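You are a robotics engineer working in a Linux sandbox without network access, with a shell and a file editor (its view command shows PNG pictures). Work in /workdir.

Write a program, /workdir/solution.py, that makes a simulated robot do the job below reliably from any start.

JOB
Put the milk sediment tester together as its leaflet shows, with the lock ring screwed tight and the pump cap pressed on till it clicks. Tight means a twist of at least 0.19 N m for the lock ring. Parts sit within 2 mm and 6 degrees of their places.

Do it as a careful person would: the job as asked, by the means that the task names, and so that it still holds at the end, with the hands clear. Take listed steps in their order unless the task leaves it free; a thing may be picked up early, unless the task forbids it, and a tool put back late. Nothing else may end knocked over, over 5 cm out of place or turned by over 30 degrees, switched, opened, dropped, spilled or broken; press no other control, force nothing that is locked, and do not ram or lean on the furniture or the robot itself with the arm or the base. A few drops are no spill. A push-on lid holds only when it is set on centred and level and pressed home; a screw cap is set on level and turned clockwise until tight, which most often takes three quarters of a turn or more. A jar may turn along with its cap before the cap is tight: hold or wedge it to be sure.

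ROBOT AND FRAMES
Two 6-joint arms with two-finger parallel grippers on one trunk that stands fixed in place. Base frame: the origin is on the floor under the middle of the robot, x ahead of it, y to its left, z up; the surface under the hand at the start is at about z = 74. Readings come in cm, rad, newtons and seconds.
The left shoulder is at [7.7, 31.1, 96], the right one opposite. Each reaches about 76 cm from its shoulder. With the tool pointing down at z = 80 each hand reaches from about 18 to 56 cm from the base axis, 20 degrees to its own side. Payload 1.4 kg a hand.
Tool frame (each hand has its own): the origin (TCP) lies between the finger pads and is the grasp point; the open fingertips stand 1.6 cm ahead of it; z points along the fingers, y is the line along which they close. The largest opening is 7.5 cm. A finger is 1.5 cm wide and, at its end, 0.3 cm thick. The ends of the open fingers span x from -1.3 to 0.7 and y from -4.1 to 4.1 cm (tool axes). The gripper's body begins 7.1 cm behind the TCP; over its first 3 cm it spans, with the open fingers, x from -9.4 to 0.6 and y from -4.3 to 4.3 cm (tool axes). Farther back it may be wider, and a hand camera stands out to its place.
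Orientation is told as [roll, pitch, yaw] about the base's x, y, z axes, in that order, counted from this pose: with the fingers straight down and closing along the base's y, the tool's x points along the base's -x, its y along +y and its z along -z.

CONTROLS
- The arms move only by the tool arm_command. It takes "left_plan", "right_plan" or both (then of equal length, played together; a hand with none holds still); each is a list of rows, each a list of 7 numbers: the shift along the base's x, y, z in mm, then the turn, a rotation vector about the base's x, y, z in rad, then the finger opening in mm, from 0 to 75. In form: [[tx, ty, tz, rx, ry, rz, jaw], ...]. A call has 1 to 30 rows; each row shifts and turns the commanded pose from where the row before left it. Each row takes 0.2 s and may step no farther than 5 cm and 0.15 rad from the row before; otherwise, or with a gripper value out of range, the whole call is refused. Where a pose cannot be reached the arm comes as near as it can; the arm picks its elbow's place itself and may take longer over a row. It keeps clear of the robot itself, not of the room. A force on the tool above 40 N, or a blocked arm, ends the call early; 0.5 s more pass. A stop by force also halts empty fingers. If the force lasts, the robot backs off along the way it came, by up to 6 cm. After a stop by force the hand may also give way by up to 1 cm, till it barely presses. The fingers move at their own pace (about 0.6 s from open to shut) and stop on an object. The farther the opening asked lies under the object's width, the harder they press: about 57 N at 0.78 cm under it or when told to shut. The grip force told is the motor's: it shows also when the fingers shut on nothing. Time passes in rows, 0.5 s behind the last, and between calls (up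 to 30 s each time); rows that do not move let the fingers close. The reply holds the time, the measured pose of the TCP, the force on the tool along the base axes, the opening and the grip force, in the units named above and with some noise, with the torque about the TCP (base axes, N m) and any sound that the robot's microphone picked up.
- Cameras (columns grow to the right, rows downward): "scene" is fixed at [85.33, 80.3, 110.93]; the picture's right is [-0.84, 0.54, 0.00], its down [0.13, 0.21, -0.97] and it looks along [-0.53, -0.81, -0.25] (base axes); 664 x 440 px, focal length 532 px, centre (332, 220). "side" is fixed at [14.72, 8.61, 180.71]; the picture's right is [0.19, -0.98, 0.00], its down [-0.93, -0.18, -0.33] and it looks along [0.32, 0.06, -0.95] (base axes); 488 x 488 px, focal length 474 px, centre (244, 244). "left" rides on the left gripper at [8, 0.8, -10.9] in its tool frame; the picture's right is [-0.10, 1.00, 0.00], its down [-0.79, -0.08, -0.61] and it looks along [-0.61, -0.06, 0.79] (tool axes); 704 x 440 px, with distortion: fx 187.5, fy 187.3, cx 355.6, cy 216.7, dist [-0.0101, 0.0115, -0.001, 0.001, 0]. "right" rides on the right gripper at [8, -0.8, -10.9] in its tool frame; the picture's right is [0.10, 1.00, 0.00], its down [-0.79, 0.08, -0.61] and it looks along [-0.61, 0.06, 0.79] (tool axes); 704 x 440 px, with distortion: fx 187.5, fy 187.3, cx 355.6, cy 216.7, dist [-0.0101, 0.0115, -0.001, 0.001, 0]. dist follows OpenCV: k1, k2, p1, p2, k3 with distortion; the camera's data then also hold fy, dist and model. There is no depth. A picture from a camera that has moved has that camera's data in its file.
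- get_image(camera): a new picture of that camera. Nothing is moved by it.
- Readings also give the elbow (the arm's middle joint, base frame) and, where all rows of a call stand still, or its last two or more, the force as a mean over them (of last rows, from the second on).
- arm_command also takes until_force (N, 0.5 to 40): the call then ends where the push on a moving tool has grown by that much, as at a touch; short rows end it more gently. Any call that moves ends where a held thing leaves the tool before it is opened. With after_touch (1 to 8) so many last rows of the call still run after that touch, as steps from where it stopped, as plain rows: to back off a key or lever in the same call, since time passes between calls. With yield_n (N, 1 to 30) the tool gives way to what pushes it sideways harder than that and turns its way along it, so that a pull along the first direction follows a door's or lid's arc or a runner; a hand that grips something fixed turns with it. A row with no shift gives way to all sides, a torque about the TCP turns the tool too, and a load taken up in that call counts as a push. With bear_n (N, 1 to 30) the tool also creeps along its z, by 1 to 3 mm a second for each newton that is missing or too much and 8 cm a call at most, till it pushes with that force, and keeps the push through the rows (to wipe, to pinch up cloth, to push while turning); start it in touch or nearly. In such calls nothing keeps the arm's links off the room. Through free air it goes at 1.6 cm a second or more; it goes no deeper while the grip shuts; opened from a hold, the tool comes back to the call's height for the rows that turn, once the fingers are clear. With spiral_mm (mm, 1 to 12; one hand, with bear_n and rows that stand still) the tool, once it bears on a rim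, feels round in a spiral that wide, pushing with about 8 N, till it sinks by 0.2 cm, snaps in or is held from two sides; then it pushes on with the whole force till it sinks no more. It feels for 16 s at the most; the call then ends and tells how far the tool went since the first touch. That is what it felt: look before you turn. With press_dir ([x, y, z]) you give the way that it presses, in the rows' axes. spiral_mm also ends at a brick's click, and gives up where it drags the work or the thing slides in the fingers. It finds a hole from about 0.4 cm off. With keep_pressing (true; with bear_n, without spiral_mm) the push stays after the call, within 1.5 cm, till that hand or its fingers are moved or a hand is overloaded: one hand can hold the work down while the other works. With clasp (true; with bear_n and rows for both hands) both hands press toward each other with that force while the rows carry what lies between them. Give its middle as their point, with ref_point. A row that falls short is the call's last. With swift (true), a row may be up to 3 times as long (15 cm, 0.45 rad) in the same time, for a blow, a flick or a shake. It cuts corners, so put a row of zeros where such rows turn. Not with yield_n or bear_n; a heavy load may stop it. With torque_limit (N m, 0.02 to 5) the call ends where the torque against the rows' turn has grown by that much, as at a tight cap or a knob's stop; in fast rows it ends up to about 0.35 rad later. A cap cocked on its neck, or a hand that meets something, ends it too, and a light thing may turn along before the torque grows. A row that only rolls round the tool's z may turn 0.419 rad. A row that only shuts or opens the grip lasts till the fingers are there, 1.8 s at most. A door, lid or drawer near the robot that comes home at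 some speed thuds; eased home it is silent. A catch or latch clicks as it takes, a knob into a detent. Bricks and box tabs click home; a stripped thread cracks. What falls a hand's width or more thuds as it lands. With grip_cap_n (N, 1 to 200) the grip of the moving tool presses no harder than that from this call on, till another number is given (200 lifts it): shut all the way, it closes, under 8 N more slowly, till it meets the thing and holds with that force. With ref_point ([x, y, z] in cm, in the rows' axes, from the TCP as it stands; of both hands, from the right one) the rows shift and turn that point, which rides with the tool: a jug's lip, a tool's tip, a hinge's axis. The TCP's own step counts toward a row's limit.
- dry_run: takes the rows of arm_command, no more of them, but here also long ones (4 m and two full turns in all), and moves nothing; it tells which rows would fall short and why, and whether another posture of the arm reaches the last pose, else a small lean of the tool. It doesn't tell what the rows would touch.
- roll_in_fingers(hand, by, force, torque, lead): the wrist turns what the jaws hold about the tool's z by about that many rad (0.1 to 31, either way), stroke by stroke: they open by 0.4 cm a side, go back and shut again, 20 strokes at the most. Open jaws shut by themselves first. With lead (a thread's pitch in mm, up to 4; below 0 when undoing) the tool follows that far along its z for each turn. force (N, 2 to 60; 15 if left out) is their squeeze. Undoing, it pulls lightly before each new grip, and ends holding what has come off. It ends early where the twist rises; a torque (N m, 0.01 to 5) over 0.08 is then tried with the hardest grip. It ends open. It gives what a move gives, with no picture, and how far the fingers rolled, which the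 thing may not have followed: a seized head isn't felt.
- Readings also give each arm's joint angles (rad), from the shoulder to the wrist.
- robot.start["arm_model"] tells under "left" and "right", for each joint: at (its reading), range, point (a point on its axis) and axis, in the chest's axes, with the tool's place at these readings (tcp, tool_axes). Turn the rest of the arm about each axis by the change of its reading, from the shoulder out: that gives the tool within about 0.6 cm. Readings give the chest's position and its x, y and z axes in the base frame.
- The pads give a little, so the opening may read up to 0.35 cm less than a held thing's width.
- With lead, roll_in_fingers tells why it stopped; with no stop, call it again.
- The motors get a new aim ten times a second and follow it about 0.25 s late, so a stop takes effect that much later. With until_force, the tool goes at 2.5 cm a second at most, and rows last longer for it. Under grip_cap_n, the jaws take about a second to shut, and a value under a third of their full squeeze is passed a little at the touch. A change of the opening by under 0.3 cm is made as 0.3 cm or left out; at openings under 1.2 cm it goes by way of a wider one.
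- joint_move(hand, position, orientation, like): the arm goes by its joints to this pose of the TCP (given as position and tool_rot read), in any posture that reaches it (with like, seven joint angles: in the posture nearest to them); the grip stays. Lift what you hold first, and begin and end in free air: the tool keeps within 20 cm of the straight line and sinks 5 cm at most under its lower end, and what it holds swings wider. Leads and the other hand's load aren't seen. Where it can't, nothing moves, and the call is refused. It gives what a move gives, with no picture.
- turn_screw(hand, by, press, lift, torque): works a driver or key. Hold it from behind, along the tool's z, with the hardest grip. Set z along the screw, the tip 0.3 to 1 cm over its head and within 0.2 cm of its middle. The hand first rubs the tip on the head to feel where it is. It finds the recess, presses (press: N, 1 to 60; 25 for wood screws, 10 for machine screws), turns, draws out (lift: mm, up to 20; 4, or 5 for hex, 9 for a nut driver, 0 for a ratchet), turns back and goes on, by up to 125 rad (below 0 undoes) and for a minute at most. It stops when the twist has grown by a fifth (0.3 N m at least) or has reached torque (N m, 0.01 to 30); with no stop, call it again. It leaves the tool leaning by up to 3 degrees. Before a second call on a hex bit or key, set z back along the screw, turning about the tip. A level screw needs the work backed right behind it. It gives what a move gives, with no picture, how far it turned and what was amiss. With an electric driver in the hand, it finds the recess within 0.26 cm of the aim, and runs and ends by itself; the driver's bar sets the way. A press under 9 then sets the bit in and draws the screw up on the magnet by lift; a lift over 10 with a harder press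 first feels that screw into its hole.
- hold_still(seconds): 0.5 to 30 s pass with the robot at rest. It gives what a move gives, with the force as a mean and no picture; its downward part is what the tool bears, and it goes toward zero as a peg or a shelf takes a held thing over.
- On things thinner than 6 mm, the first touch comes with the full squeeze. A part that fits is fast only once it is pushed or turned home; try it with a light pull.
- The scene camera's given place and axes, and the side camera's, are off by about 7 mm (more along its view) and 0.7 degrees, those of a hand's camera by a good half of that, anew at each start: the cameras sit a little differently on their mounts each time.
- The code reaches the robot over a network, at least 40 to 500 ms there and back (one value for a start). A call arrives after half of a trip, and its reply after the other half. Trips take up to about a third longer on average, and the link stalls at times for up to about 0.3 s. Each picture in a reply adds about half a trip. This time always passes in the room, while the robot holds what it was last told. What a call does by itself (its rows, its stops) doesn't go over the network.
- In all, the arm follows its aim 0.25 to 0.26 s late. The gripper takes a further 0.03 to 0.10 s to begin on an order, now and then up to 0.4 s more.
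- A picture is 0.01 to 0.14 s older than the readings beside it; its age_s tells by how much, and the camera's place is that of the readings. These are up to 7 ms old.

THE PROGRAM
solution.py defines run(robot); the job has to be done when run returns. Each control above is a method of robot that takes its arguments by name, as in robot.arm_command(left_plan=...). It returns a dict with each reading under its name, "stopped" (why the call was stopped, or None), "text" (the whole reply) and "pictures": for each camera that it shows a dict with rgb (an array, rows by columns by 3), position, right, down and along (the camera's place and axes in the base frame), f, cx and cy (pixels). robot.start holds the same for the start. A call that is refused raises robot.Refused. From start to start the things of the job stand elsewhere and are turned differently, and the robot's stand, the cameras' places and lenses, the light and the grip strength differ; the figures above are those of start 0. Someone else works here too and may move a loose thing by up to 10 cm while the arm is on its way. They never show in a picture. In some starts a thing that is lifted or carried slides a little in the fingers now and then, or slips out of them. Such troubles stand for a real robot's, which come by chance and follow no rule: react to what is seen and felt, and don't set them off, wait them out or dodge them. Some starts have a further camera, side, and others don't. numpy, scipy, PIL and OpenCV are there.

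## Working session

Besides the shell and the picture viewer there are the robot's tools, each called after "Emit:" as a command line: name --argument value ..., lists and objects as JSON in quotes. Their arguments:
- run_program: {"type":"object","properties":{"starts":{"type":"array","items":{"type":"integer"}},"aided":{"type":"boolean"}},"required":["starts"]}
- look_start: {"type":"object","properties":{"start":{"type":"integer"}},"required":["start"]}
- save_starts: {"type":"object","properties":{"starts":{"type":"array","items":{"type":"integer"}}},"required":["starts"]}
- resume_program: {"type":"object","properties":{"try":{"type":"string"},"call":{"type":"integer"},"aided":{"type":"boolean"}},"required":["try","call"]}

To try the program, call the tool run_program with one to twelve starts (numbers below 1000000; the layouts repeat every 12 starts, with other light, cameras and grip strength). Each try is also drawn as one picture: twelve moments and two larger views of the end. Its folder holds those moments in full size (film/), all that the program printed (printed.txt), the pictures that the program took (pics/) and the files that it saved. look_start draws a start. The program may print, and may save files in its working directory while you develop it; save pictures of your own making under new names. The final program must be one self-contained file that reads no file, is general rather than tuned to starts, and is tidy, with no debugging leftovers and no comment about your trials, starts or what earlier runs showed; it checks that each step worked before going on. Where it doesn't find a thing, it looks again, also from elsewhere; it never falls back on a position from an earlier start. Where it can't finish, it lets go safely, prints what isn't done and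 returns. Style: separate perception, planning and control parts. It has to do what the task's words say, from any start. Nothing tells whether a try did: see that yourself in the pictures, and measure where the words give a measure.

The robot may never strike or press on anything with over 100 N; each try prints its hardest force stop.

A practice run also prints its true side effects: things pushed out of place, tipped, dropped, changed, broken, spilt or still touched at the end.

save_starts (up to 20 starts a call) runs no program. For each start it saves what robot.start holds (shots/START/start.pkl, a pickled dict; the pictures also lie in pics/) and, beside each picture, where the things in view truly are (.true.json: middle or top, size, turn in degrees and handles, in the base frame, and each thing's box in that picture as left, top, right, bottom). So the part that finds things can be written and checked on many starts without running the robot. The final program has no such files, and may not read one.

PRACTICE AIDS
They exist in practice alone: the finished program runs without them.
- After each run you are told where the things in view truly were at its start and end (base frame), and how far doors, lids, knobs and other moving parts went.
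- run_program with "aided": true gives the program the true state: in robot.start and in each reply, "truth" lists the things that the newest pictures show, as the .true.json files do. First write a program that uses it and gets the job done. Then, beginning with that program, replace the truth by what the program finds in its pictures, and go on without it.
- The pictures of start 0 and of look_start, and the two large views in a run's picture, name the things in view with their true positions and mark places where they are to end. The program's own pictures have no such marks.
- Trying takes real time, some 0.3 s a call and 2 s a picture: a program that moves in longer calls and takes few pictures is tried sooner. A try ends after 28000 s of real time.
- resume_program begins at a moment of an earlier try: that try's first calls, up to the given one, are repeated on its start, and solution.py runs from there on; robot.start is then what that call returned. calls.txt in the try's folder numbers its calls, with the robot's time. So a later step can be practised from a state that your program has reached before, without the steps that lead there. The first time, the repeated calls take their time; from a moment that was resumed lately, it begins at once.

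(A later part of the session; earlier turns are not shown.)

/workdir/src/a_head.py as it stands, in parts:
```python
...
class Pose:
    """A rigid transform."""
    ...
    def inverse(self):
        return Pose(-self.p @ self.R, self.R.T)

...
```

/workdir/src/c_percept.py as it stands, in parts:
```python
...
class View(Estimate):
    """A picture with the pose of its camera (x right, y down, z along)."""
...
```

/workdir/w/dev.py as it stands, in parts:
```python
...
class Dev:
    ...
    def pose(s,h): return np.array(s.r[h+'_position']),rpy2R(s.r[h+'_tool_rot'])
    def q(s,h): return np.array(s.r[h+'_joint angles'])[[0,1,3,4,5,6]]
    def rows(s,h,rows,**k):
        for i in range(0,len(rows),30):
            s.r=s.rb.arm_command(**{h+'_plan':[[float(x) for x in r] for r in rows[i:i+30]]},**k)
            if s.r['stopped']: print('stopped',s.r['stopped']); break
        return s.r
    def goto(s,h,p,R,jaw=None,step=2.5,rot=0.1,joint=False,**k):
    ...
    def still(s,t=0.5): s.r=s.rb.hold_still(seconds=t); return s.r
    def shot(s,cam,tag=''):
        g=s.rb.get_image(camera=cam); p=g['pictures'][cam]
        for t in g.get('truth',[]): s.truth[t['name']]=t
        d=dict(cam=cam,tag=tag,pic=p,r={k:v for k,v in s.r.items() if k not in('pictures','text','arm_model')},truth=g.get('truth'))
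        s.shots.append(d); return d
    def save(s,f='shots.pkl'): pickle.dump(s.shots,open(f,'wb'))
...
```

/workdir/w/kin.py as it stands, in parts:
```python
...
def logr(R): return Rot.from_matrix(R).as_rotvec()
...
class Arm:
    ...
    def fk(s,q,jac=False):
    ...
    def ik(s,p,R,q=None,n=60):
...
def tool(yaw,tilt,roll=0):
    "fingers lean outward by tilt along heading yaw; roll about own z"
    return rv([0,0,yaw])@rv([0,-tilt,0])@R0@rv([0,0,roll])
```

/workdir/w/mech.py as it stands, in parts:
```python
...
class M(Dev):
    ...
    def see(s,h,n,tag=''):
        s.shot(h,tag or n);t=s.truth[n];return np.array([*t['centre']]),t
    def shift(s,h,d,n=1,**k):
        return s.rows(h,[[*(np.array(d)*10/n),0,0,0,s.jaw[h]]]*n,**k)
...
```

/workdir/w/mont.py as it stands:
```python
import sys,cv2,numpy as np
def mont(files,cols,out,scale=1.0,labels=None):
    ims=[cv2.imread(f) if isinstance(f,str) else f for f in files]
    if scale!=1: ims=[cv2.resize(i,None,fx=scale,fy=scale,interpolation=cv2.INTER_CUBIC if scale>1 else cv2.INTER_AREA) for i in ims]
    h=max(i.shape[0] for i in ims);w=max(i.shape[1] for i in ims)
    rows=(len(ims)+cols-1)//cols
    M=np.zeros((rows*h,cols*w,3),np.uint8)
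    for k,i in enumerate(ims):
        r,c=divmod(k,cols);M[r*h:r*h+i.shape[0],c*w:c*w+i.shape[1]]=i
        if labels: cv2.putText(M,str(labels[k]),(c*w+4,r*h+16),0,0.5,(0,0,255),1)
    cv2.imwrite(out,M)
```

Emit:
resume_program --try "015_start5" --call 724 --aided true

```text
start 5: the program ran to its end; ended at 793 s after 43 calls; force stops 0; side effects: sed pump is still touched; picture: runs/016_start5/film.png
truly, at the start (base frame, cm): drain insert middle [61.4, -13.3, 75.1], turned 22.0 degrees; sieve disc middle [50.4, 4.3, 76.7], turned -92.0 degrees; seal ring middle [53.7, 13.7, 74.7], turned 133.0 degrees; filter pad middle [42.8, 4.2, 76.4], turned -89.0 degrees; tester barrel middle [54.9, -35.5, 79.0], turned -140.0 degrees; lock ring middle [39.8, -15.3, 76.2], turned 7.0 degrees; pump cap middle [44.7, -28.2, 76.4], turned 99.0 degrees; test sample middle [39.0, 41.0, 78.0], turned -90.0 degrees; test sample middle [39.0, 33.5, 78.0], turned -90.0 degrees; test sample middle [39.0, 48.5, 78.0], turned -90.0 degrees; test sample middle [46.5, 41.0, 78.0], turned -90.0 degrees; test sample middle [46.5, 33.5, 78.0], turned -90.0 degrees; test sample middle [46.5, 48.5, 78.0], turned -90.0 degrees; test sample middle [54.0, 33.5, 78.0], turned -90.0 degrees; test sample middle [54.0, 48.5, 78.0], turned -90.0 degrees; clamp knob middle [46.0, -52.5, 75.1], turned -90.0 degrees
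truly, at the end (base frame, cm): tester barrel middle [52.3, -9.8, 88.2], turned -152.0 degrees; lock ring middle [52.0, -10.0, 82.3], turned -30.0 degrees; pump cap middle [52.6, -9.6, 96.1], turned -158.0 degrees; test sample middle [39.0, 41.0, 78.0], turned -90.0 degrees; test sample middle [39.0, 33.5, 78.0], turned -90.0 degrees; test sample middle [39.0, 48.5, 78.0], turned -90.0 degrees; test sample middle [46.5, 41.0, 78.0], turned -90.0 degrees; test sample middle [46.5, 33.5, 78.0], turned -90.0 degrees; test sample middle [46.5, 48.5, 78.0], turned -90.0 degrees; leaflet middle [78.3, -16.3, 87.3], turned -82.0 degrees; test sample middle [54.0, 33.5, 78.0], turned -90.0 degrees; test sample middle [54.0, 48.5, 78.0], turned -90.0 degrees; test sample middle [61.5, 41.0, 78.0], turned -90.0 degrees; test sample middle [61.5, 48.5, 78.0], turned -90.0 degrees
[52.1 -9.9 96.3] 3 [52.1, -9.9, 88.2] [ 51.63 -10.03  93.18] [ -3.61 -82.1   26.81] [-1.48, -0.39, 2.3] 4.71 [] []
[52.1 -9.9 96.3] 3 [52.2, -9.9, 88.2] [ 51.69 -10.02  93.15] [ -3.78 -82.62  27.04] [-4.7, -1.76, 4.22] 4.71 [] []
[52.1 -9.9 96.3] 4 [52.2, -9.9, 88.2] [ 51.69 -10.    93.1 ] [ -4.18 -83.59  27.5 ] [-6.84, -3.14, 5.14] 4.71 [] []
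[52.1 -9.9 96.2] 5 [52.2, -9.9, 88.2] [51.71 -9.97 93.04] [ -4.47 -84.22  27.79] [-9.6, -4.05, 6.15] 4.71 [] []
[52.2 -9.9 96.2] 3 [52.2, -9.9, 88.2] [51.76 -9.98 92.92] [ -5.21 -85.08  28.48] [-10.92, -5.01, 7.42] 4.71 [] []
[52.3 -9.8 96.1] 2 [52.2, -9.9, 88.2] [51.77 -9.9  92.86] [ -6.07 -86.    29.39] [-12.61, -5.25, 8.53] 4.71 [] []
[52.4 -9.8 96.1] 1 [52.2, -9.9, 88.2] [51.83 -9.95 92.8 ] [ -7.39 -86.8   30.71] [-15.26, -6.75, 9.34] 4.71 [] []
[52.3 -9.8 96.1] 1 [52.2, -9.9, 88.2] [51.82 -9.93 92.76] [-11.17 -88.01  34.49] [-15.41, -6.77, 9.54] 4.71 [] []
[52.4 -9.7 96.1] 1 [52.2, -9.9, 88.2] [51.87 -9.9  92.68] [-17.3  -88.69  40.62] [-17.34, -7.65, 10.12] 4.71 [] []
[52.5 -9.7 96.1] 1 [52.3, -9.9, 88.2] [51.95 -9.88 92.63] [-71.22 -89.61  94.48] [-17.97, -7.71, 10.24] 4.71 [] []
[52.5 -9.7 96.1] 1 [52.3, -9.9, 88.1] [51.96 -9.86 92.6 ] [-157.51  -89.09 -179.11] [-19.99, -9.1, 10.93] 4.71 [] []
[52.5 -9.7 96.1] 2 [52.3, -9.9, 88.2] [51.98 -9.86 92.57] [-169.77  -88.01 -166.79] [-20.11, -8.95, 10.77] 4.71 [] []
[52.6 -9.6 96.1] 2 [52.3, -9.9, 88.2] [51.99 -9.78 92.51] [-173.49  -86.97 -163.01] [-21.92, -9.47, 11.41] 4.71 [] []
[52.6 -9.6 96.1] 2 [52.3, -9.8, 88.2] [52.02 -9.78 92.48] [-175.21  -86.06 -161.29] [-22.24, -9.8, 11.33] 4.69 [] []
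```

```bash
cd /workdir; python - <<'EOF'
import sys;sys.path.insert(0,'w')
from kin import *
np.set_printoptions(precision=2,suppress=True,linewidth=200)
S=pickle.load(open('runs/016_start5/shots.pkl','rb'))[:-1]
am=pickle.load(open('shots/5/start.pkl','rb'))['arm_model'];A=Arm(am['right'])
h='right';r=S[0]['r'];q0=np.array(r[h+'_joint angles'])[[0,1,3,4,5,6]];p0,R0_=A.fk(q0)
D=[];T=[]
for k,s in enumerate(S):
    r=s['r'];q=np.array(r[h+'_joint angles'])[[0,1,3,4,5,6]];qc,e=A.ik(p0+[0,0,-.5*k],R0_,q)
    p,R,J,_=A.fk(q,True);tau=-(J[:3].T@np.array(r[h+'_mean force'])/100+J[3:].T@np.array(r[h+'_ft_torque']))
    D.append(qc-q);T.append(tau)
    if k%2:print(np.degrees(qc-q),tau,r[h+'_ft_torque'])
D=np.array(D);T=np.array(T)
print([np.polyfit(D[:,j],T[:,j],1) for j in range(6)]);print(np.degrees(q0))
print(S[0]['r']["right joints allow a turn about the tool's z of"])
EOF
```

```text
[ 0.11  0.56  0.    0.07  0.11 -0.  ] [-0.15  1.72  0.09  0.45  0.04  0.03] [-0.1, 0.13, 0.01]
[ 0.11  1.34 -0.29  1.07  0.11 -0.  ] [-0.09  2.58 -0.58  0.67  0.03 -0.03] [0.0, 0.07, 0.02]
[ 0.11  1.72 -0.63  2.8   0.11 -0.  ] [-0.15  3.44 -0.76  0.97  0.05 -0.01] [-0.08, 0.21, 0.03]
[ 0.11  1.95 -1.01  5.02  0.23 -0.  ] [-0.05  3.83 -1.26  1.19  0.03  0.01] [-0.08, 0.19, 0.06]
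[ 0.11  2.34 -1.2   6.71  0.23 -0.  ] [-0.16  4.15 -1.68  1.46  0.08  0.02] [-0.07, 0.12, 0.08]
[ 0.11  2.44 -1.45  8.81  0.29 -0.  ] [ 0.02  4.33 -2.13  1.71 -0.01  0.02] [-0.05, 0.09, 0.04]
[ 0.11  2.64 -1.68 10.85  0.4  -0.  ] [-0.02  4.62 -2.4   2.1   0.01  0.07] [-0.05, -0.04, 0.03]
[array([32.84, -0.11]), array([81.64,  0.92]), array([85.6 ,  0.03]), array([8.78, 0.44]), array([0.93, 0.02]), array([4148.67,    0.02])]
[ 24.01  20.23 135.68 -57.98  90.81  -0.4 ]Traceback (most recent call last):
  File "<stdin>", line 15, in <module>
KeyError: "right joints allow a turn about the tool's z of"
```

```bash
cd /workdir; cat > solution.py <<'EOF'
import sys; sys.path.insert(0,'/workdir/w')
from mech import *
def run(robot):
    d=M(robot);h='right';n='pump cap';d.jaw[h]=0;A=d.arm[h]
    K=np.array([80,80,80,10,10,10.])
    q0=d.q(h);p,R,J,_=A.fk(q0,True);dq=J[:3].T@[0,0,-1]/100/K
    def press(f0,f1):
        P=[A.fk(q0+dq*f) for f in np.linspace(f0,f1,int(abs(f1-f0))+1)]
        return d.rows(h,[[*((b[0]-a[0])*10),*logr(b[1]@a[1].T),0] for a,b in zip(P,P[1:])],grip_cap_n=200)
    for f in range(0,33,3):
        r=press(f,f+3);ex=[l for l in r['text'].split('\n') if not l.startswith(('left','right','time','chest','truth'))]
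        if r['stopped']: print(r['text'][:900]);break
        r=d.still();ex+=[l for l in r['text'].split('\n') if not l.startswith(('left','right','time','chest','truth'))]
        c,t=d.see(h,n);print(f+3,c,t['tilt'],d.truth['tester barrel']['centre'],d.pose(h)[0],np.degrees(r[h+'_tool_rot']),r[h+'_mean force'],r[h+'_opening'],ex,[k for k in r if k[:4] not in('left','righ','ches','time','text','stop','trut','pict')])
        if 'click' in str(ex): break
    d.shot('scene');d.save()
    press(f+3,0);d.still();print(d.pose(h)[0],d.r[h+'_mean force']);d.rows(h,[[0,0,0,0,0,0,75]]);d.still();print(d.see(h,n))
EOF
```

```text
(no output)
```

Emit:
resume_program --try "015_start5" --call 724 --aided true

```text
start 5: the program ran to its end; ended at 774 s after 16 calls; force stops 1, the hardest at 40 N; side effects: none; picture: runs/017_start5/film.png
truly, at the start (base frame, cm): drain insert middle [61.4, -13.3, 75.1], turned 22.0 degrees; sieve disc middle [50.4, 4.3, 76.7], turned -92.0 degrees; seal ring middle [53.7, 13.7, 74.7], turned 133.0 degrees; filter pad middle [42.8, 4.2, 76.4], turned -89.0 degrees; tester barrel middle [54.9, -35.5, 79.0], turned -140.0 degrees; lock ring middle [39.8, -15.3, 76.2], turned 7.0 degrees; pump cap middle [44.7, -28.2, 76.4], turned 99.0 degrees; test sample middle [39.0, 41.0, 78.0], turned -90.0 degrees; test sample middle [39.0, 33.5, 78.0], turned -90.0 degrees; test sample middle [39.0, 48.5, 78.0], turned -90.0 degrees; test sample middle [46.5, 41.0, 78.0], turned -90.0 degrees; test sample middle [46.5, 33.5, 78.0], turned -90.0 degrees; test sample middle [46.5, 48.5, 78.0], turned -90.0 degrees; test sample middle [54.0, 33.5, 78.0], turned -90.0 degrees; test sample middle [54.0, 48.5, 78.0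], turned -90.0 degrees; clamp knob middle [46.0, -52.5, 75.1], turned -90.0 degrees
truly, at the end (base frame, cm): tester barrel middle [52.1, -10.0, 88.1], turned -153.0 degrees; lock ring middle [52.0, -10.0, 82.3], turned -30.0 degrees; pump cap middle [52.1, -10.0, 96.0], turned -157.0 degrees; test sample middle [39.0, 41.0, 78.0], turned -90.0 degrees; test sample middle [39.0, 33.5, 78.0], turned -90.0 degrees; test sample middle [39.0, 48.5, 78.0], turned -90.0 degrees; test sample middle [46.5, 41.0, 78.0], turned -90.0 degrees; test sample middle [46.5, 33.5, 78.0], turned -90.0 degrees; test sample middle [46.5, 48.5, 78.0], turned -90.0 degrees; leaflet middle [78.3, -16.3, 87.3], turned -82.0 degrees; test sample middle [54.0, 33.5, 78.0], turned -90.0 degrees; test sample middle [54.0, 48.5, 78.0], turned -90.0 degrees; test sample middle [61.5, 41.0, 78.0], turned -90.0 degrees; test sample middle [61.5, 48.5, 78.0], turned -90.0 degrees
3 [52.  -9.9 96.1] 2 [52.1, -9.9, 88.1] [ 51.48 -10.07  92.98] [ -2.18 -80.73  25.38] [-1.08, -0.21, 3.95] 4.71 [] []
6 [52.  -9.9 96.1] 2 [52.1, -9.9, 88.1] [ 51.45 -10.08  92.84] [ -1.89 -80.5   25.21] [-0.95, 0.08, 7.23] 4.71 [] []
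9 [52.  -9.9 96.1] 2 [52.1, -9.9, 88.1] [ 51.35 -10.09  92.66] [ -1.2  -80.33  24.52] [-0.04, -0.24, 8.76] 4.71 [] []
stopped stopped in row 3 (right hand): the arm was blocked; the commanded pose is now the measured one
time: 767.1
left_position: [29.61, 40.29, 97.9]
left_tool_rot: [0.011, 0.007, 0.002]
left_wrist_force: [-0.6, 0.2, 0.0]
left_ft_torque: [-0.03, 0.01, -0.02]
left_opening: 7.5
left_finger_force: 0.0
left_joint angles: [-0.346, 0.103, 0.0, 1.723, 1.319, 1.583, -0.344]
left_elbow: [10.37, 31.62, 122.32]
right_position: [51.42, -10.0, 92.98]
right_tool_rot: [-0.014, -1.412, 0.421]
right_wrist_force: [-0.7, -1.4, 1.7]
right_ft_torque: [-0.03, 0.11, 0.05]
right_opening: 4.71
right_finger_force: 57.0
right_joint angles: [0.417, 0.344, 0.0, 2.367, -0.981, 1.581, 0.0]
right_elbow: [16.0, -25.61, 120.91]
right joints allow a turn about the tool's z of: [1.92, -1.92]
chest position: [-0.01, -0.02, 95.99]
chest axes: [[1.0, 0.0, 0.0001], [0.0, 1.0, 0.0], [-0.0001, 0.0, 1.0]]
heard: snap
stops so far: 1
stopped in row 3 (right hand): the arm was blocked; the commanded pose is now the measured one
stopped stopped in row 9 (right hand): the force on the tool passed its limit at 40 N (the readings are from after the stop); the commanded pose is now the measured one
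[51.68 -9.88 92.98] [-5.25, -2.56, 2.47]
(array([ 52.1, -10. ,  96. ]), {'name': 'pump cap', 'centre': [52.1, -10.0, 96.0], 'size': [4.9, 4.9, 8.1], 'yaw': -157.0, 'tilt': 0, 'foot_top_z': [92.0, 100.1]})
```

```bash
cd /workdir; cat > solution.py <<'EOF'
import sys; sys.path.insert(0,'/workdir/w')
from mech import *
def run(robot):
    d=M(robot);h='right';n='pump cap';d.jaw[h]=0;A=d.arm[h]
    K=np.array([80,80,80,10,10,10.])
    def show(f,r):
        ex=[l for l in r['text'].split('\n') if 'heard' in l];f1=r[h+'_wrist_force']
        r=d.still();ex+=[l for l in r['text'].split('\n') if 'heard' in l]
        c,t=d.see(h,n);print(f,c,t['tilt'],d.pose(h)[0],f1,r[h+'_mean force'],ex,r.get('heard'))
    for rep in range(3):
        q0=d.q(h);p,R,J,_=A.fk(q0,True);dq=J[:3].T@[0,0,-1]/100/K
        print(dq,J@dq)
        def press(f0,f1):
            P=[A.fk(q0+dq*f) for f in np.linspace(f0,f1,4)]
            return d.rows(h,[[*((b[0]-a[0])*10),*logr(b[1]@a[1].T),0] for a,b in zip(P,P[1:])],grip_cap_n=200)
        if rep==0:
            F=[0,4,7,8,9,10,11,12,13,14,15,17,19,21,23]
        elif rep==1: F=[0,4,8,12,16,20]
        else: break
        for f0,f1 in zip(F,F[1:]):
            r=press(f0,f1);show(f1,r)
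            if r['stopped']: break
        else: return
    for b in (10,20):
        r=d.rows(h,[[0,0,0,0,0,0,0]]*15,bear_n=b,press_dir=[0,0,-1],yield_n=3);show(b,r);print(r['text'][-300:])
EOF
```

```text
(no output)
```

Emit:
resume_program --try "015_start5" --call 724 --aided true

```text
start 5: the program ran to its end; ended at 790 s after 30 calls; force stops 0; side effects: sed pump is still touched; picture: runs/018_start5/film.png
truly, at the start (base frame, cm): drain insert middle [61.4, -13.3, 75.1], turned 22.0 degrees; sieve disc middle [50.4, 4.3, 76.7], turned -92.0 degrees; seal ring middle [53.7, 13.7, 74.7], turned 133.0 degrees; filter pad middle [42.8, 4.2, 76.4], turned -89.0 degrees; tester barrel middle [54.9, -35.5, 79.0], turned -140.0 degrees; lock ring middle [39.8, -15.3, 76.2], turned 7.0 degrees; pump cap middle [44.7, -28.2, 76.4], turned 99.0 degrees; test sample middle [39.0, 41.0, 78.0], turned -90.0 degrees; test sample middle [39.0, 33.5, 78.0], turned -90.0 degrees; test sample middle [39.0, 48.5, 78.0], turned -90.0 degrees; test sample middle [46.5, 41.0, 78.0], turned -90.0 degrees; test sample middle [46.5, 33.5, 78.0], turned -90.0 degrees; test sample middle [46.5, 48.5, 78.0], turned -90.0 degrees; test sample middle [54.0, 33.5, 78.0], turned -90.0 degrees; test sample middle [54.0, 48.5, 78.0], turned -90.0 degrees; clamp knob middle [46.0, -52.5, 75.1], turned -90.0 degrees
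truly, at the end (base frame, cm): tester barrel middle [52.2, -9.9, 88.2], turned -154.0 degrees; lock ring middle [52.0, -10.0, 82.3], turned -30.0 degrees; pump cap middle [52.4, -9.8, 96.0], turned -158.0 degrees; test sample middle [39.0, 41.0, 78.0], turned -90.0 degrees; test sample middle [39.0, 33.5, 78.0], turned -90.0 degrees; test sample middle [39.0, 48.5, 78.0], turned -90.0 degrees; test sample middle [46.5, 41.0, 78.0], turned -90.0 degrees; test sample middle [46.5, 33.5, 78.0], turned -90.0 degrees; test sample middle [46.5, 48.5, 78.0], turned -90.0 degrees; leaflet middle [78.3, -16.3, 87.3], turned -82.0 degrees; test sample middle [54.0, 33.5, 78.0], turned -90.0 degrees; test sample middle [54.0, 48.5, 78.0], turned -90.0 degrees; test sample middle [61.5, 41.0, 78.0], turned -90.0 degrees; test sample middle [61.5, 48.5, 78.0], turned -90.0 degrees
[ 0.    0.01  0.    0.02 -0.    0.  ] [-0.31 -0.14 -1.   -0.01  0.03  0.  ]
4 [52.  -9.9 96.1] 2 [ 51.43 -10.06  92.94] [-1.1, -0.8, 1.4] [-1.01, -0.35, 4.01] [] None
7 [52.  -9.9 96.1] 2 [ 51.41 -10.08  92.79] [-1.0, -0.1, 8.0] [-0.83, 0.05, 7.72] [] None
8 [52.  -9.9 96.1] 2 [ 51.35 -10.03  92.74] [-1.2, -0.3, 6.3] [-0.9, -0.41, 8.23] [] None
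9 [52.  -9.9 96. ] 1 [ 51.31 -10.11  92.61] [-0.8, 0.1, 8.7] [-0.75, 0.06, 8.7] ['heard: snap'] None
stopped stopped in row 3 (right hand): the arm was blocked; the commanded pose is now the measured one
10 [52.1 -9.9 96. ] 0 [ 51.4  -10.03  92.97] [-0.1, -0.6, 1.4] [-0.98, -0.15, 1.04] [] None
[ 0.    0.01  0.    0.02 -0.   -0.  ] [-0.31 -0.14 -1.   -0.01  0.03  0.  ]
4 [52.1 -9.9 96. ] 0 [ 51.37 -10.03  92.8 ] [-1.3, -0.2, 2.7] [-2.06, -0.84, 4.49] [] None
8 [52.1 -9.9 96. ] 0 [51.3  -9.98 92.64] [-0.6, -1.4, 8.2] [-0.89, -0.66, 8.72] [] None
stopped stopped in row 3 (right hand): the arm was blocked; the commanded pose is now the measured one
12 [52.1 -9.9 96. ] 0 [51.44 -9.98 92.98] [-0.3, -1.3, 1.1] [-0.59, -0.35, 0.45] [] None
[ 0.    0.01  0.    0.02 -0.   -0.  ] [-0.31 -0.14 -1.   -0.01  0.03  0.  ]
10 [52.3 -9.8 96. ] 1 [51.61 -9.87 92.74] [-7.3, -3.9, 6.9] [-7.07, -3.28, 7.47] [] None

right_joint angles: [0.419, 0.428, 0.0, 2.405, -1.206, 1.583, 0.003]
right_elbow: [17.81, -24.69, 120.0]
right joints allow a turn about the tool's z of: [1.92, -1.92]
chest position: [-0.03, -0.03, 95.99]
chest axes: [[1.0, 0.0, 0.0003], [0.0, 1.0, 0.0001], [-0.0003, -0.0001, 1.0]]
stops so far: 2
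20 [52.4 -9.8 96. ] 2 [51.66 -9.87 92.25] [-7.2, -2.8, 16.2] [-6.93, -2.99, 16.21] [] None
right_joint angles: [0.419, 0.599, 0.0, 2.431, -1.566, 1.583, 0.007]
right_elbow: [21.4, -23.1, 117.81]
right joints allow a turn about the tool's z of: [1.571, -1.571]
chest position: [-0.04, -0.03, 95.99]
chest axes: [[1.0, 0.0, 0.0005], [0.0, 1.0, 0.0001], [-0.0005, -0.0001, 1.0]]
stops so far: 2
```

```bash
cd /workdir; cat > solution.py <<'EOF'
import sys; sys.path.insert(0,'/workdir/w')
from mech import *
def run(robot):
    d=M(robot);h='right';A=d.arm[h]
    d.goto(h,[44,-14,94],tool(.4,D(35)),joint=True,jaw=40);d.still(1)
    d.shift(h,[0,0,-3],3,until_force=0.5)
    r=d.still(1)
    q0,_=A.ik(*d.pose(h),d.q(h));qc=q0.copy();log=[]
    def step(dq,hold=0):
        nonlocal qc
        a=A.fk(qc);qc=qc+dq;b=A.fk(qc)
        d.rows(h,[[*((b[0]-a[0])*10),*logr(b[1]@a[1].T),40]])
        log.append((0,d.r['time'],qc.copy(),A.ik(*d.pose(h),d.q(h))[0],d.q(h),d.r[h+'_wrist_force']))
        d.still(hold or .5)
        log.append((1,d.r['time'],qc.copy(),A.ik(*d.pose(h),d.q(h))[0],d.q(h),d.r[h+'_wrist_force']))
    s=np.array([1,1,1,2,2,2.])*D(.1)
    for sg,n in((1,14),(-1,22),(1,16)):
        for k in range(n): step(sg*s)
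    for k in range(3): step(0*s,3)
    for m in (-8,-3,-1,8,3,1,-12,12): step(m*s)
    pickle.dump((q0,log),open('log.pkl','wb'))
EOF
```

```text
(no output)
```

Emit:
run_program --starts '[5,3]' --aided true

```text
start 5: the program ran to its end; ended at 146 s after 130 calls; force stops 0; side effects: none; picture: runs/019_start5/film.png
truly, at the start (base frame, cm): drain insert middle [61.4, -13.3, 75.1], turned 22.0 degrees; sieve disc middle [50.4, 4.3, 76.7], turned -92.0 degrees; seal ring middle [53.7, 13.7, 74.7], turned 133.0 degrees; filter pad middle [42.8, 4.2, 76.4], turned -89.0 degrees; tester barrel middle [54.9, -35.5, 79.0], turned -140.0 degrees; lock ring middle [39.8, -15.3, 76.2], turned 7.0 degrees; pump cap middle [44.7, -28.2, 76.4], turned 99.0 degrees; test sample middle [39.0, 41.0, 78.0], turned -90.0 degrees; test sample middle [39.0, 33.5, 78.0], turned -90.0 degrees; test sample middle [39.0, 48.5, 78.0], turned -90.0 degrees; test sample middle [46.5, 41.0, 78.0], turned -90.0 degrees; test sample middle [46.5, 33.5, 78.0], turned -90.0 degrees; test sample middle [46.5, 48.5, 78.0], turned -90.0 degrees; test sample middle [54.0, 33.5, 78.0], turned -90.0 degrees; test sample middle [54.0, 48.5, 78.0], turned -90.0 degrees; clamp knob middle [46.0, -52.5, 75.1], turned -90.0 degrees
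truly, at the end (base frame, cm): drain insert middle [61.4, -13.3, 75.1], turned 22.0 degrees; sieve disc middle [50.4, 4.3, 76.7], turned -92.0 degrees; seal ring middle [53.7, 13.7, 74.7], turned 133.0 degrees; filter pad middle [42.8, 4.2, 76.4], turned -89.0 degrees; tester barrel middle [54.9, -35.5, 79.0], turned -140.0 degrees; lock ring middle [39.8, -15.3, 76.2], turned 7.0 degrees; pump cap middle [44.7, -28.2, 76.4], turned 99.0 degrees; test sample middle [39.0, 41.0, 78.0], turned -90.0 degrees; test sample middle [39.0, 33.5, 78.0], turned -90.0 degrees; test sample middle [39.0, 48.5, 78.0], turned -90.0 degrees; test sample middle [46.5, 41.0, 78.0], turned -90.0 degrees; test sample middle [46.5, 33.5, 78.0], turned -90.0 degrees; test sample middle [46.5, 48.5, 78.0], turned -90.0 degrees; test sample middle [54.0, 33.5, 78.0], turned -90.0 degrees; test sample middle [54.0, 48.5, 78.0], turned -90.0 degrees; leaflet middle [78.3, -16.3, 87.3], turned -82.0 degrees
stopped stopped in row 1 (right hand): the force on the tool changed by as much as was asked; the commanded pose now lies on the row's line, as far along as the tool got

start 3: the program ran to its end; ended at 149 s after 130 calls; force stops 0; side effects: none; picture: runs/019_start3/film.png
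truly, at the start (base frame, cm): drain insert middle [52.8, -18.9, 75.1], turned -74.0 degrees; sieve disc middle [54.4, 8.6, 76.7], turned -86.0 degrees; seal ring middle [55.0, 19.7, 74.7], turned -30.0 degrees; filter pad middle [49.1, 9.1, 76.4], turned -86.0 degrees; tester barrel middle [43.0, -13.4, 79.0], turned -11.0 degrees; lock ring middle [42.9, -33.4, 76.2], turned 9.0 degrees; pump cap middle [62.0, -24.2, 76.4], turned -130.0 degrees; test sample middle [44.0, 46.0, 78.0], turned -90.0 degrees; test sample middle [44.0, 38.5, 78.0], turned -90.0 degrees; test sample middle [44.0, 53.5, 78.0], turned -90.0 degrees; rubber stopper middle [42.8, -55.5, 75.9], turned -90.0 degrees; test sample middle [51.5, 46.0, 78.0], turned -90.0 degrees; test sample middle [51.5, 38.5, 78.0], turned -90.0 degrees; rubber stopper middle [42.8, -61.5, 75.9], turned -90.0 degrees; test sample middle [51.5, 53.5, 78.0], turned -90.0 degrees; rubber stopper middle [48.0, -55.5, 75.9], turned -90.0 degrees
truly, at the end (base frame, cm): drain insert middle [52.8, -18.9, 75.1], turned -74.0 degrees; sieve disc middle [54.4, 8.6, 76.7], turned -86.0 degrees; seal ring middle [55.0, 19.7, 74.7], turned -30.0 degrees; filter pad middle [49.1, 9.1, 76.4], turned -86.0 degrees; tester barrel middle [43.0, -13.4, 79.0], turned -11.0 degrees; lock ring middle [42.9, -33.4, 76.2], turned 9.0 degrees; pump cap middle [62.0, -24.2, 76.4], turned -130.0 degrees; test sample middle [44.0, 46.0, 78.0], turned -90.0 degrees; test sample middle [44.0, 38.5, 78.0], turned -90.0 degrees; test sample middle [44.0, 53.5, 78.0], turned -90.0 degrees; test sample middle [51.5, 46.0, 78.0], turned -90.0 degrees; test sample middle [51.5, 38.5, 78.0], turned -90.0 degrees; test sample middle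 [51.5, 53.5, 78.0], turned -90.0 degrees; test sample middle [59.0, 38.5, 78.0], turned -90.0 degrees; test sample middle [59.0, 53.5, 78.0], turned -90.0 degrees; clamp knob middle [51.0, -47.5, 75.1], turned -90.0 degrees
stopped stopped in row 1 (right hand): the force on the tool changed by as much as was asked; the commanded pose now lies on the row's line, as far along as the tool got
```

```bash
cd /workdir; cat > w/plot.py <<'EOF'
import numpy as np,cv2
def plot(series,w=330,h=330,title=''):
    im=np.full((h,w,3),255,np.uint8);A=np.vstack([np.c_[x,y] for x,y in series]);lo,hi=A.min(0),A.max(0);sp=np.maximum(hi-lo,1e-9)
    for k,(x,y) in enumerate(series):
        P=np.c_[10+(np.array(x)-lo[0])/sp[0]*(w-20),h-10-(np.array(y)-lo[1])/sp[1]*(h-40)].astype(np.int32)
        c=[(200,0,0),(0,0,220),(0,150,0),(0,130,200),(150,0,150),(0,0,0)][k%6]
        cv2.polylines(im,[P],False,c,1,cv2.LINE_AA)
        for p in P: cv2.circle(im,tuple(p.tolist()),2,c,-1)
    cv2.putText(im,'%s x[%.2f,%.2f] y[%.2f,%.2f]'%(title,lo[0],hi[0],lo[1],hi[1]),(3,14),0,.42,(0,0,0),1,cv2.LINE_AA)
    return im
EOF
python - <<'EOF'
import sys;sys.path.insert(0,'w')
from lib import *;from plot import plot
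I=[]
for s in (5,3):
    q0,L=pickle.load(open(f'runs/019_start{s}/log.pkl','rb'))
    qc=np.degrees([l[2]-q0 for l in L]);q=np.degrees([l[3]-q0 for l in L])
    for j in range(6): I.append(plot([(qc[1:110:2,j],q[1:110:2,j]),(qc[111::2,j],q[111::2,j])],title='J%d'%(j+1)))
    print(np.abs(q[1::2]-q[0::2]).mean(0));print((q[1::2]-q[0::2])[-11:]);print((q-qc)[1::2][-9:])
mont(I,6,'w/a.png')
EOF
```

```text
[0.03 0.03 0.04 0.04 0.03 0.02]
[[ 0.    0.    0.    0.    0.    0.  ]
 [ 0.    0.01  0.02 -0.02  0.    0.  ]
 [ 0.01  0.01 -0.01  0.    0.01  0.01]
 [-0.01  0.07 -0.08  0.01 -0.04 -0.06]
 [-0.01 -0.01 -0.01  0.02 -0.01 -0.01]
 [-0.13  0.02 -0.04 -0.09 -0.11 -0.15]
 [-0.03 -0.01  0.04 -0.03 -0.07  0.07]
 [ 0.01  0.09  0.04  0.1  -0.    0.01]
 [ 0.01  0.01 -0.01  0.    0.01  0.01]
 [-0.01  0.02 -0.01 -0.02 -0.   -0.01]
 [ 0.01 -0.02  0.02 -0.    0.    0.01]]
[[-0.15 -0.27 -0.2  -0.08 -0.39 -0.22]
 [ 0.25  0.22  0.11  0.35  0.21 -0.03]
 [ 0.32  0.23  0.15  0.47  0.44  0.29]
 [ 0.19  0.29 -0.2   0.37  0.19  0.12]
 [-0.16 -0.45 -0.44 -0.14 -0.1  -0.37]
 [-0.09 -0.43 -0.09 -0.38 -0.18 -0.31]
 [-0.12 -0.28 -0.25 -0.07 -0.15 -0.29]
 [ 0.17  0.1   0.37  0.22  0.12  0.01]
 [ 0.05 -0.37 -0.51 -0.11  0.12 -0.07]]
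[0.03 0.03 0.04 0.05 0.04 0.03]
[[ 0.09 -0.01 -0.02  0.03  0.16  0.08]
 [ 0.01  0.02  0.03  0.07  0.    0.01]
 [ 0.01  0.01  0.11 -0.12  0.    0.01]
 [-0.04  0.02 -0.03  0.   -0.02 -0.04]
 [ 0.   -0.   -0.02  0.02  0.    0.  ]
 [-0.12 -0.08 -0.02 -0.01 -0.   -0.  ]
 [-0.08 -0.    0.02 -0.03 -0.1  -0.06]
 [ 0.    0.01  0.02 -0.02  0.    0.  ]
 [-0.01 -0.    0.   -0.   -0.03 -0.06]
 [ 0.01 -0.07  0.01 -0.06  0.07  0.1 ]
 [ 0.18  0.12  0.08  0.37  0.08  0.06]]
[[-0.28 -0.06 -0.76  0.32 -0.36 -0.09]
 [ 0.08  0.74 -0.9   1.25  0.19  0.11]
 [ 0.08  0.68 -1.11  1.45  0.29  0.33]
 [-0.01  0.62 -1.09  1.15 -0.05  0.19]
 [-0.05 -0.16 -0.85  0.22  0.06 -0.04]
 [-0.08  0.   -0.76  0.27 -0.11 -0.21]
 [-0.2   0.12 -0.82  0.44 -0.35 -0.08]
 [ 0.19  0.6   0.12  0.6   0.26  0.44]
 [-0.07 -0.09 -0.79  0.51  0.01 -0.06]]
```

View /workdir/w/a.png

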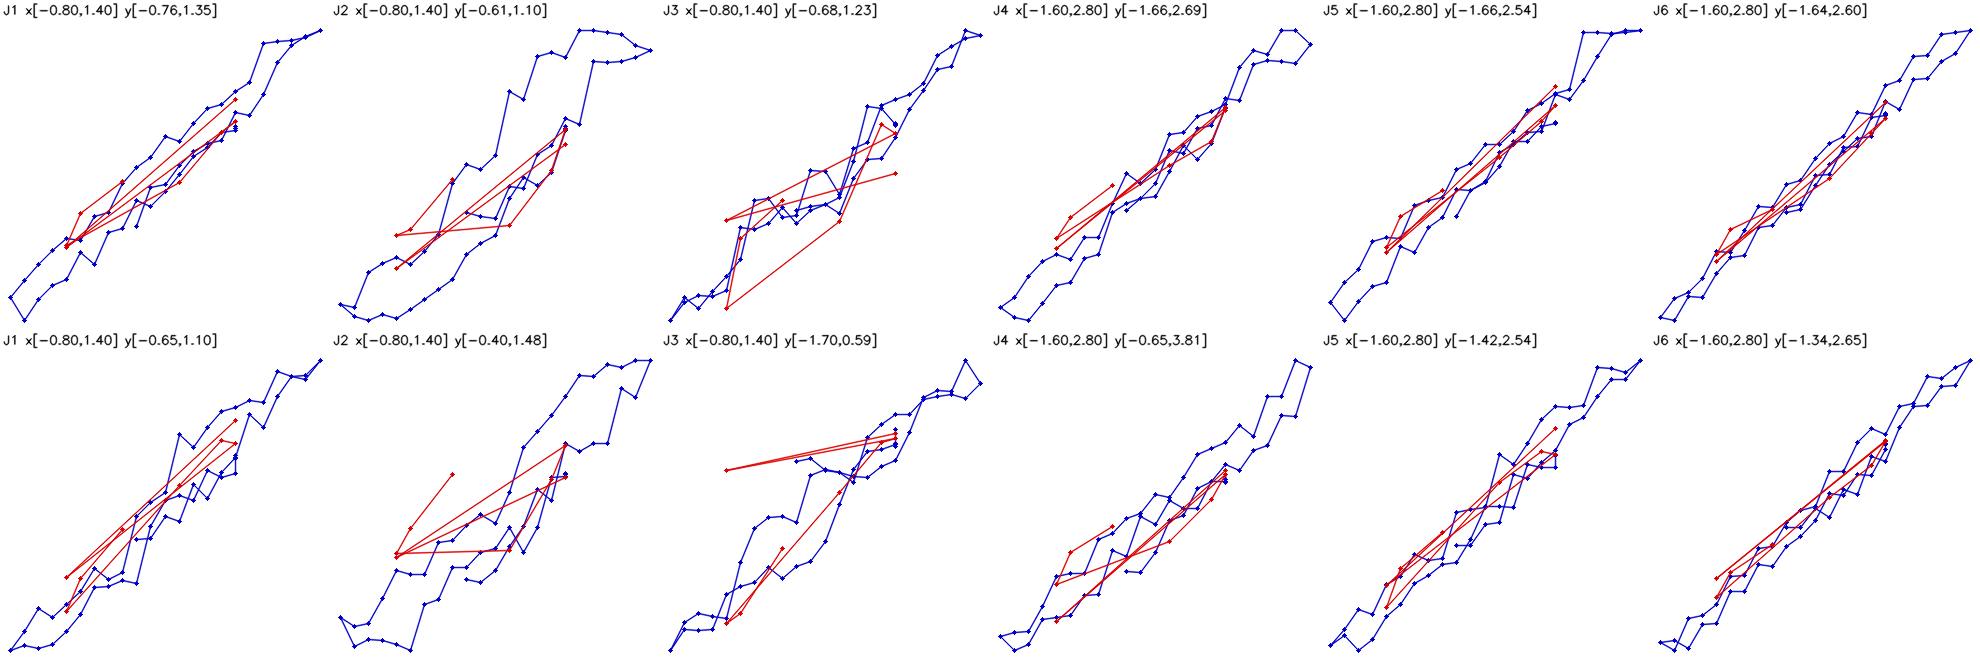

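```bash
cd /workdir; python - <<'EOF'
import sys;sys.path.insert(0,'w')
from kin import *
np.set_printoptions(precision=0,suppress=True,linewidth=250)
for s in (5,3):
    q0,L=pickle.load(open(f'runs/019_start{s}/log.pkl','rb'));print(np.degrees(q0))
    qc=np.degrees([l[2]-q0 for l in L]);q=np.degrees([l[3]-q0 for l in L]);qr=np.degrees([l[4]-l[3] for l in L])
    print((qr.std(0)*100))
    for j in (0,1,2,5):
        print('J',j+1,' '.join('%d'%x for x in np.round((q-qc)[1:110:2,j]*100)))
    print('J1 end of call',' '.join('%d'%x for x in np.round((q-qc)[0:110:2,0]*100)))
EOF
```

```text
[ 23.  10. 107.  28.  90.   0.]
[4. 4. 6. 6. 6. 5.]
J 1 -18 1 -7 -3 -3 -7 -16 -5 -17 -12 1 4 0 -5 -1 7 17 25 7 10 11 18 17 14 28 22 25 24 12 19 12 24 24 25 23 20 -6 -1 -1 -6 3 -15 -2 -9 1 -13 -12 -10 -7 -11 -10 -18 -18 -17 -15
J 2 -7 -20 -31 -22 -33 -23 -28 -22 -35 -8 -19 -28 -36 -41 -28 -12 -1 10 20 14 27 35 19 34 6 8 21 20 0 0 2 16 23 27 17 29 11 -1 -7 -20 -24 -29 -32 -37 -32 -35 -41 -29 -26 -41 -44 -29 -29 -27 -27
J 3 -6 -13 -22 -38 -25 -22 -31 -27 -19 -17 -13 -21 -7 -20 -12 -8 -4 -12 -9 -3 3 -11 -5 -25 0 10 -9 -1 22 30 2 0 0 0 17 12 13 8 -3 -9 23 12 6 6 -14 -16 -22 -27 -14 13 2 -19 -19 -19 -20
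J 6 -26 -42 -27 -16 -18 -18 -36 -4 -35 -11 -31 -25 -34 -20 -4 14 3 22 7 20 -3 19 5 14 12 0 14 1 22 7 -5 16 -4 -5 6 -1 -24 -10 -32 -16 -12 -30 -8 -26 -20 -35 -12 -32 -11 -31 -7 -25 -25 -24 -22
J1 end of call -18 -11 -16 -3 -3 -8 -16 -5 -17 -28 0 7 -9 -5 -1 7 16 25 22 4 11 18 17 14 30 38 40 22 15 17 19 21 26 25 24 14 -8 -1 -2 -6 2 -15 -8 -9 1 -20 -7 -15 -10 -25 -8 -20 -18 -17 -17
[ 23.  10. 108.  28.  90.  -0.]
[4. 5. 6. 6. 6. 5.]
J 1 -8 -17 -14 -27 -15 -34 -28 -29 -13 -30 -22 -20 -29 -30 -32 -20 -7 -16 -4 2 9 10 8 25 0 4 6 -18 -12 4 0 3 5 21 16 15 8 -4 -12 -13 -13 -7 -16 -23 -35 -10 -5 -11 -24 -17 -30 -38 -29 -28 -28
J 2 -4 -16 -18 -13 -10 4 -14 14 -1 -6 -17 9 -7 8 17 23 35 37 47 44 42 41 41 22 12 28 30 31 40 29 39 52 43 37 45 61 32 27 16 4 -10 9 3 13 3 3 -5 -1 -27 -21 1 -8 -9 -6 -6
J 3 -31 -38 -58 -69 -83 -94 -95 -100 -88 -70 -75 -85 -71 -99 -101 -88 -80 -72 -74 -64 -62 -62 -87 -70 -57 -52 -79 -64 -55 -54 -71 -105 -93 -81 -78 -90 -84 -95 -104 -86 -89 -96 -95 -114 -114 -120 -114 -95 -77 -73 -81 -87 -89 -87 -76
J 6 15 -5 0 -31 -14 -40 -8 -34 -8 1 -18 -11 -30 -15 -5 0 23 5 21 3 30 32 11 32 3 18 22 9 25 8 27 8 13 29 6 36 19 -12 1 -18 7 -14 4 -19 -12 -18 -15 1 -21 -12 -34 -19 -11 -10 -9
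J1 end of call -6 -18 -14 -23 -26 -35 -28 -28 -13 -37 -33 -33 -25 -33 -32 -32 -6 -14 2 0 8 8 8 23 12 5 6 -18 -7 4 -3 4 8 21 22 16 6 -4 -12 -11 -13 -8 -17 -24 -35 -12 -2 -11 -32 -26 -24 -33 -38 -29 -28
```

```bash
cd /workdir; python - <<'EOF'
import sys;sys.path.insert(0,'w')
from lib import *
I=[]
for s,h in((5,'right'),(2,'left'),(7,'right'),(11,'left')):
    st=pickle.load(open(f'shots/{s}/start.pkl','rb'));p=st['pictures'][h]
    im=p['rgb'][150:440,190:530,::-1];im=cv2.resize(im,None,fx=2.9,fy=2.9,interpolation=cv2.INTER_CUBIC);I.append((255*(im/255.)**.55).astype(np.uint8))
mont(I,2,'w/a.png')
for s in range(0,20,3):
  st=pickle.load(open(f'shots/{s}/start.pkl','rb'))
  for h in HANDS:
    r=st[h+'_tool_rot'];T=Pose(st[h+'_position'],rot([0,0,r[2]])@rot([0,r[1],0])@rot([r[0],0,0])@TOOL_DOWN);v=View(st['pictures'][h]);m=T.inverse@v.pose
    print(s,h,m.p,m.R[:,2],m.R[:,0],v.focal,v.rgb.shape[:2],st[h+'_opening'])
st=pickle.load(open(f'shots/5/start.pkl','rb'));print(st['arm_model']['right'])
EOF
```

```text
0 left [  8.01   0.81 -10.95] [-0.61 -0.06  0.79] [-0.1  1.   0. ] [187.5 187.3] (440, 704) 7.51
0 right [  7.98  -0.77 -11.  ] [-0.61  0.06  0.79] [0.1 1.  0. ] [187.5 187.3] (440, 704) 7.51
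3 left [  8.02   0.83 -10.97] [-0.61 -0.06  0.79] [-0.1  1.   0. ] [187.5 187.3] (440, 704) 7.5
3 right [  7.93  -0.73 -11.  ] [-0.61  0.06  0.79] [0.1 1.  0. ] [187.5 187.3] (440, 704) 7.5
6 left [  8.01   0.83 -10.94] [-0.61 -0.06  0.79] [-0.1  1.   0. ] [187.5 187.3] (440, 704) 7.52
6 right [  7.9   -0.81 -11.  ] [-0.61  0.06  0.79] [ 0.1  1.  -0. ] [187.5 187.3] (440, 704) 7.52
9 left [  8.     0.83 -10.93] [-0.61 -0.06  0.79] [-0.1  1.   0. ] [187.5 187.3] (440, 704) 7.49
9 right [  7.92  -0.86 -11.01] [-0.61  0.06  0.79] [0.1 1.  0. ] [187.5 187.3] (440, 704) 7.49
12 left [  7.99   0.78 -10.92] [-0.61 -0.06  0.79] [-0.1  1.   0. ] [187.5 187.3] (440, 704) 7.51
12 right [  8.03  -0.72 -10.94] [-0.61  0.06  0.79] [0.1 1.  0. ] [187.5 187.3] (440, 704) 7.51
15 left [  8.04   0.8  -10.93] [-0.61 -0.06  0.79] [-0.1  1.  -0. ] [187.5 187.3] (440, 704) 7.49
15 right [  7.94  -0.67 -11.04] [-0.61  0.06  0.79] [0.1 1.  0. ] [187.5 187.3] (440, 704) 7.49
18 left [  8.07   0.8  -10.91] [-0.61 -0.06  0.79] [-0.1  1.   0. ] [187.5 187.3] (440, 704) 7.5
18 right [  7.96  -0.66 -11.01] [-0.61  0.06  0.79] [0.1 1.  0. ] [187.5 187.3] (440, 704) 7.5
{'at': [0.08482, 0.22829, 0.0, 1.56085, 1.35019, 1.56696, 0.08395], 'range': [[-2.58309, 3.01942], [-1.53589, 2.05949], [0.0, 0.0], [0.03491, 3.05433], [-1.53589, 1.53589], [0.03491, 3.10669], [-2.05949, 2.05949]], 'point': [[6.0, -30.0, -4.09], [7.99, -29.83, 0.0], [7.99, -29.83, 0.0], [13.95, -29.32, 25.71], [39.07, -27.18, 26.27], [43.03, -26.85, 18.87], [39.1, -27.17, 15.34]], 'axis': [[0.0, 0.0, 1.0], [-0.0848, 0.9964, 0.0], [0.0, 0.0, 0.0], [-0.0848, 0.9964, 0.0], [-0.0848, 0.9964, 0.0], [-0.9964, -0.0848, -0.0023], [0.002, 0.004, -1.0]], 'slides': [False, False, False, False, False, False, False], 'tcp': [34.73, -27.12, 2.23], 'tool_axes':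 [[-1.0, -0.001, -0.002], [-0.001, 1.0, 0.004], [0.002, 0.004, -1.0]]}
```

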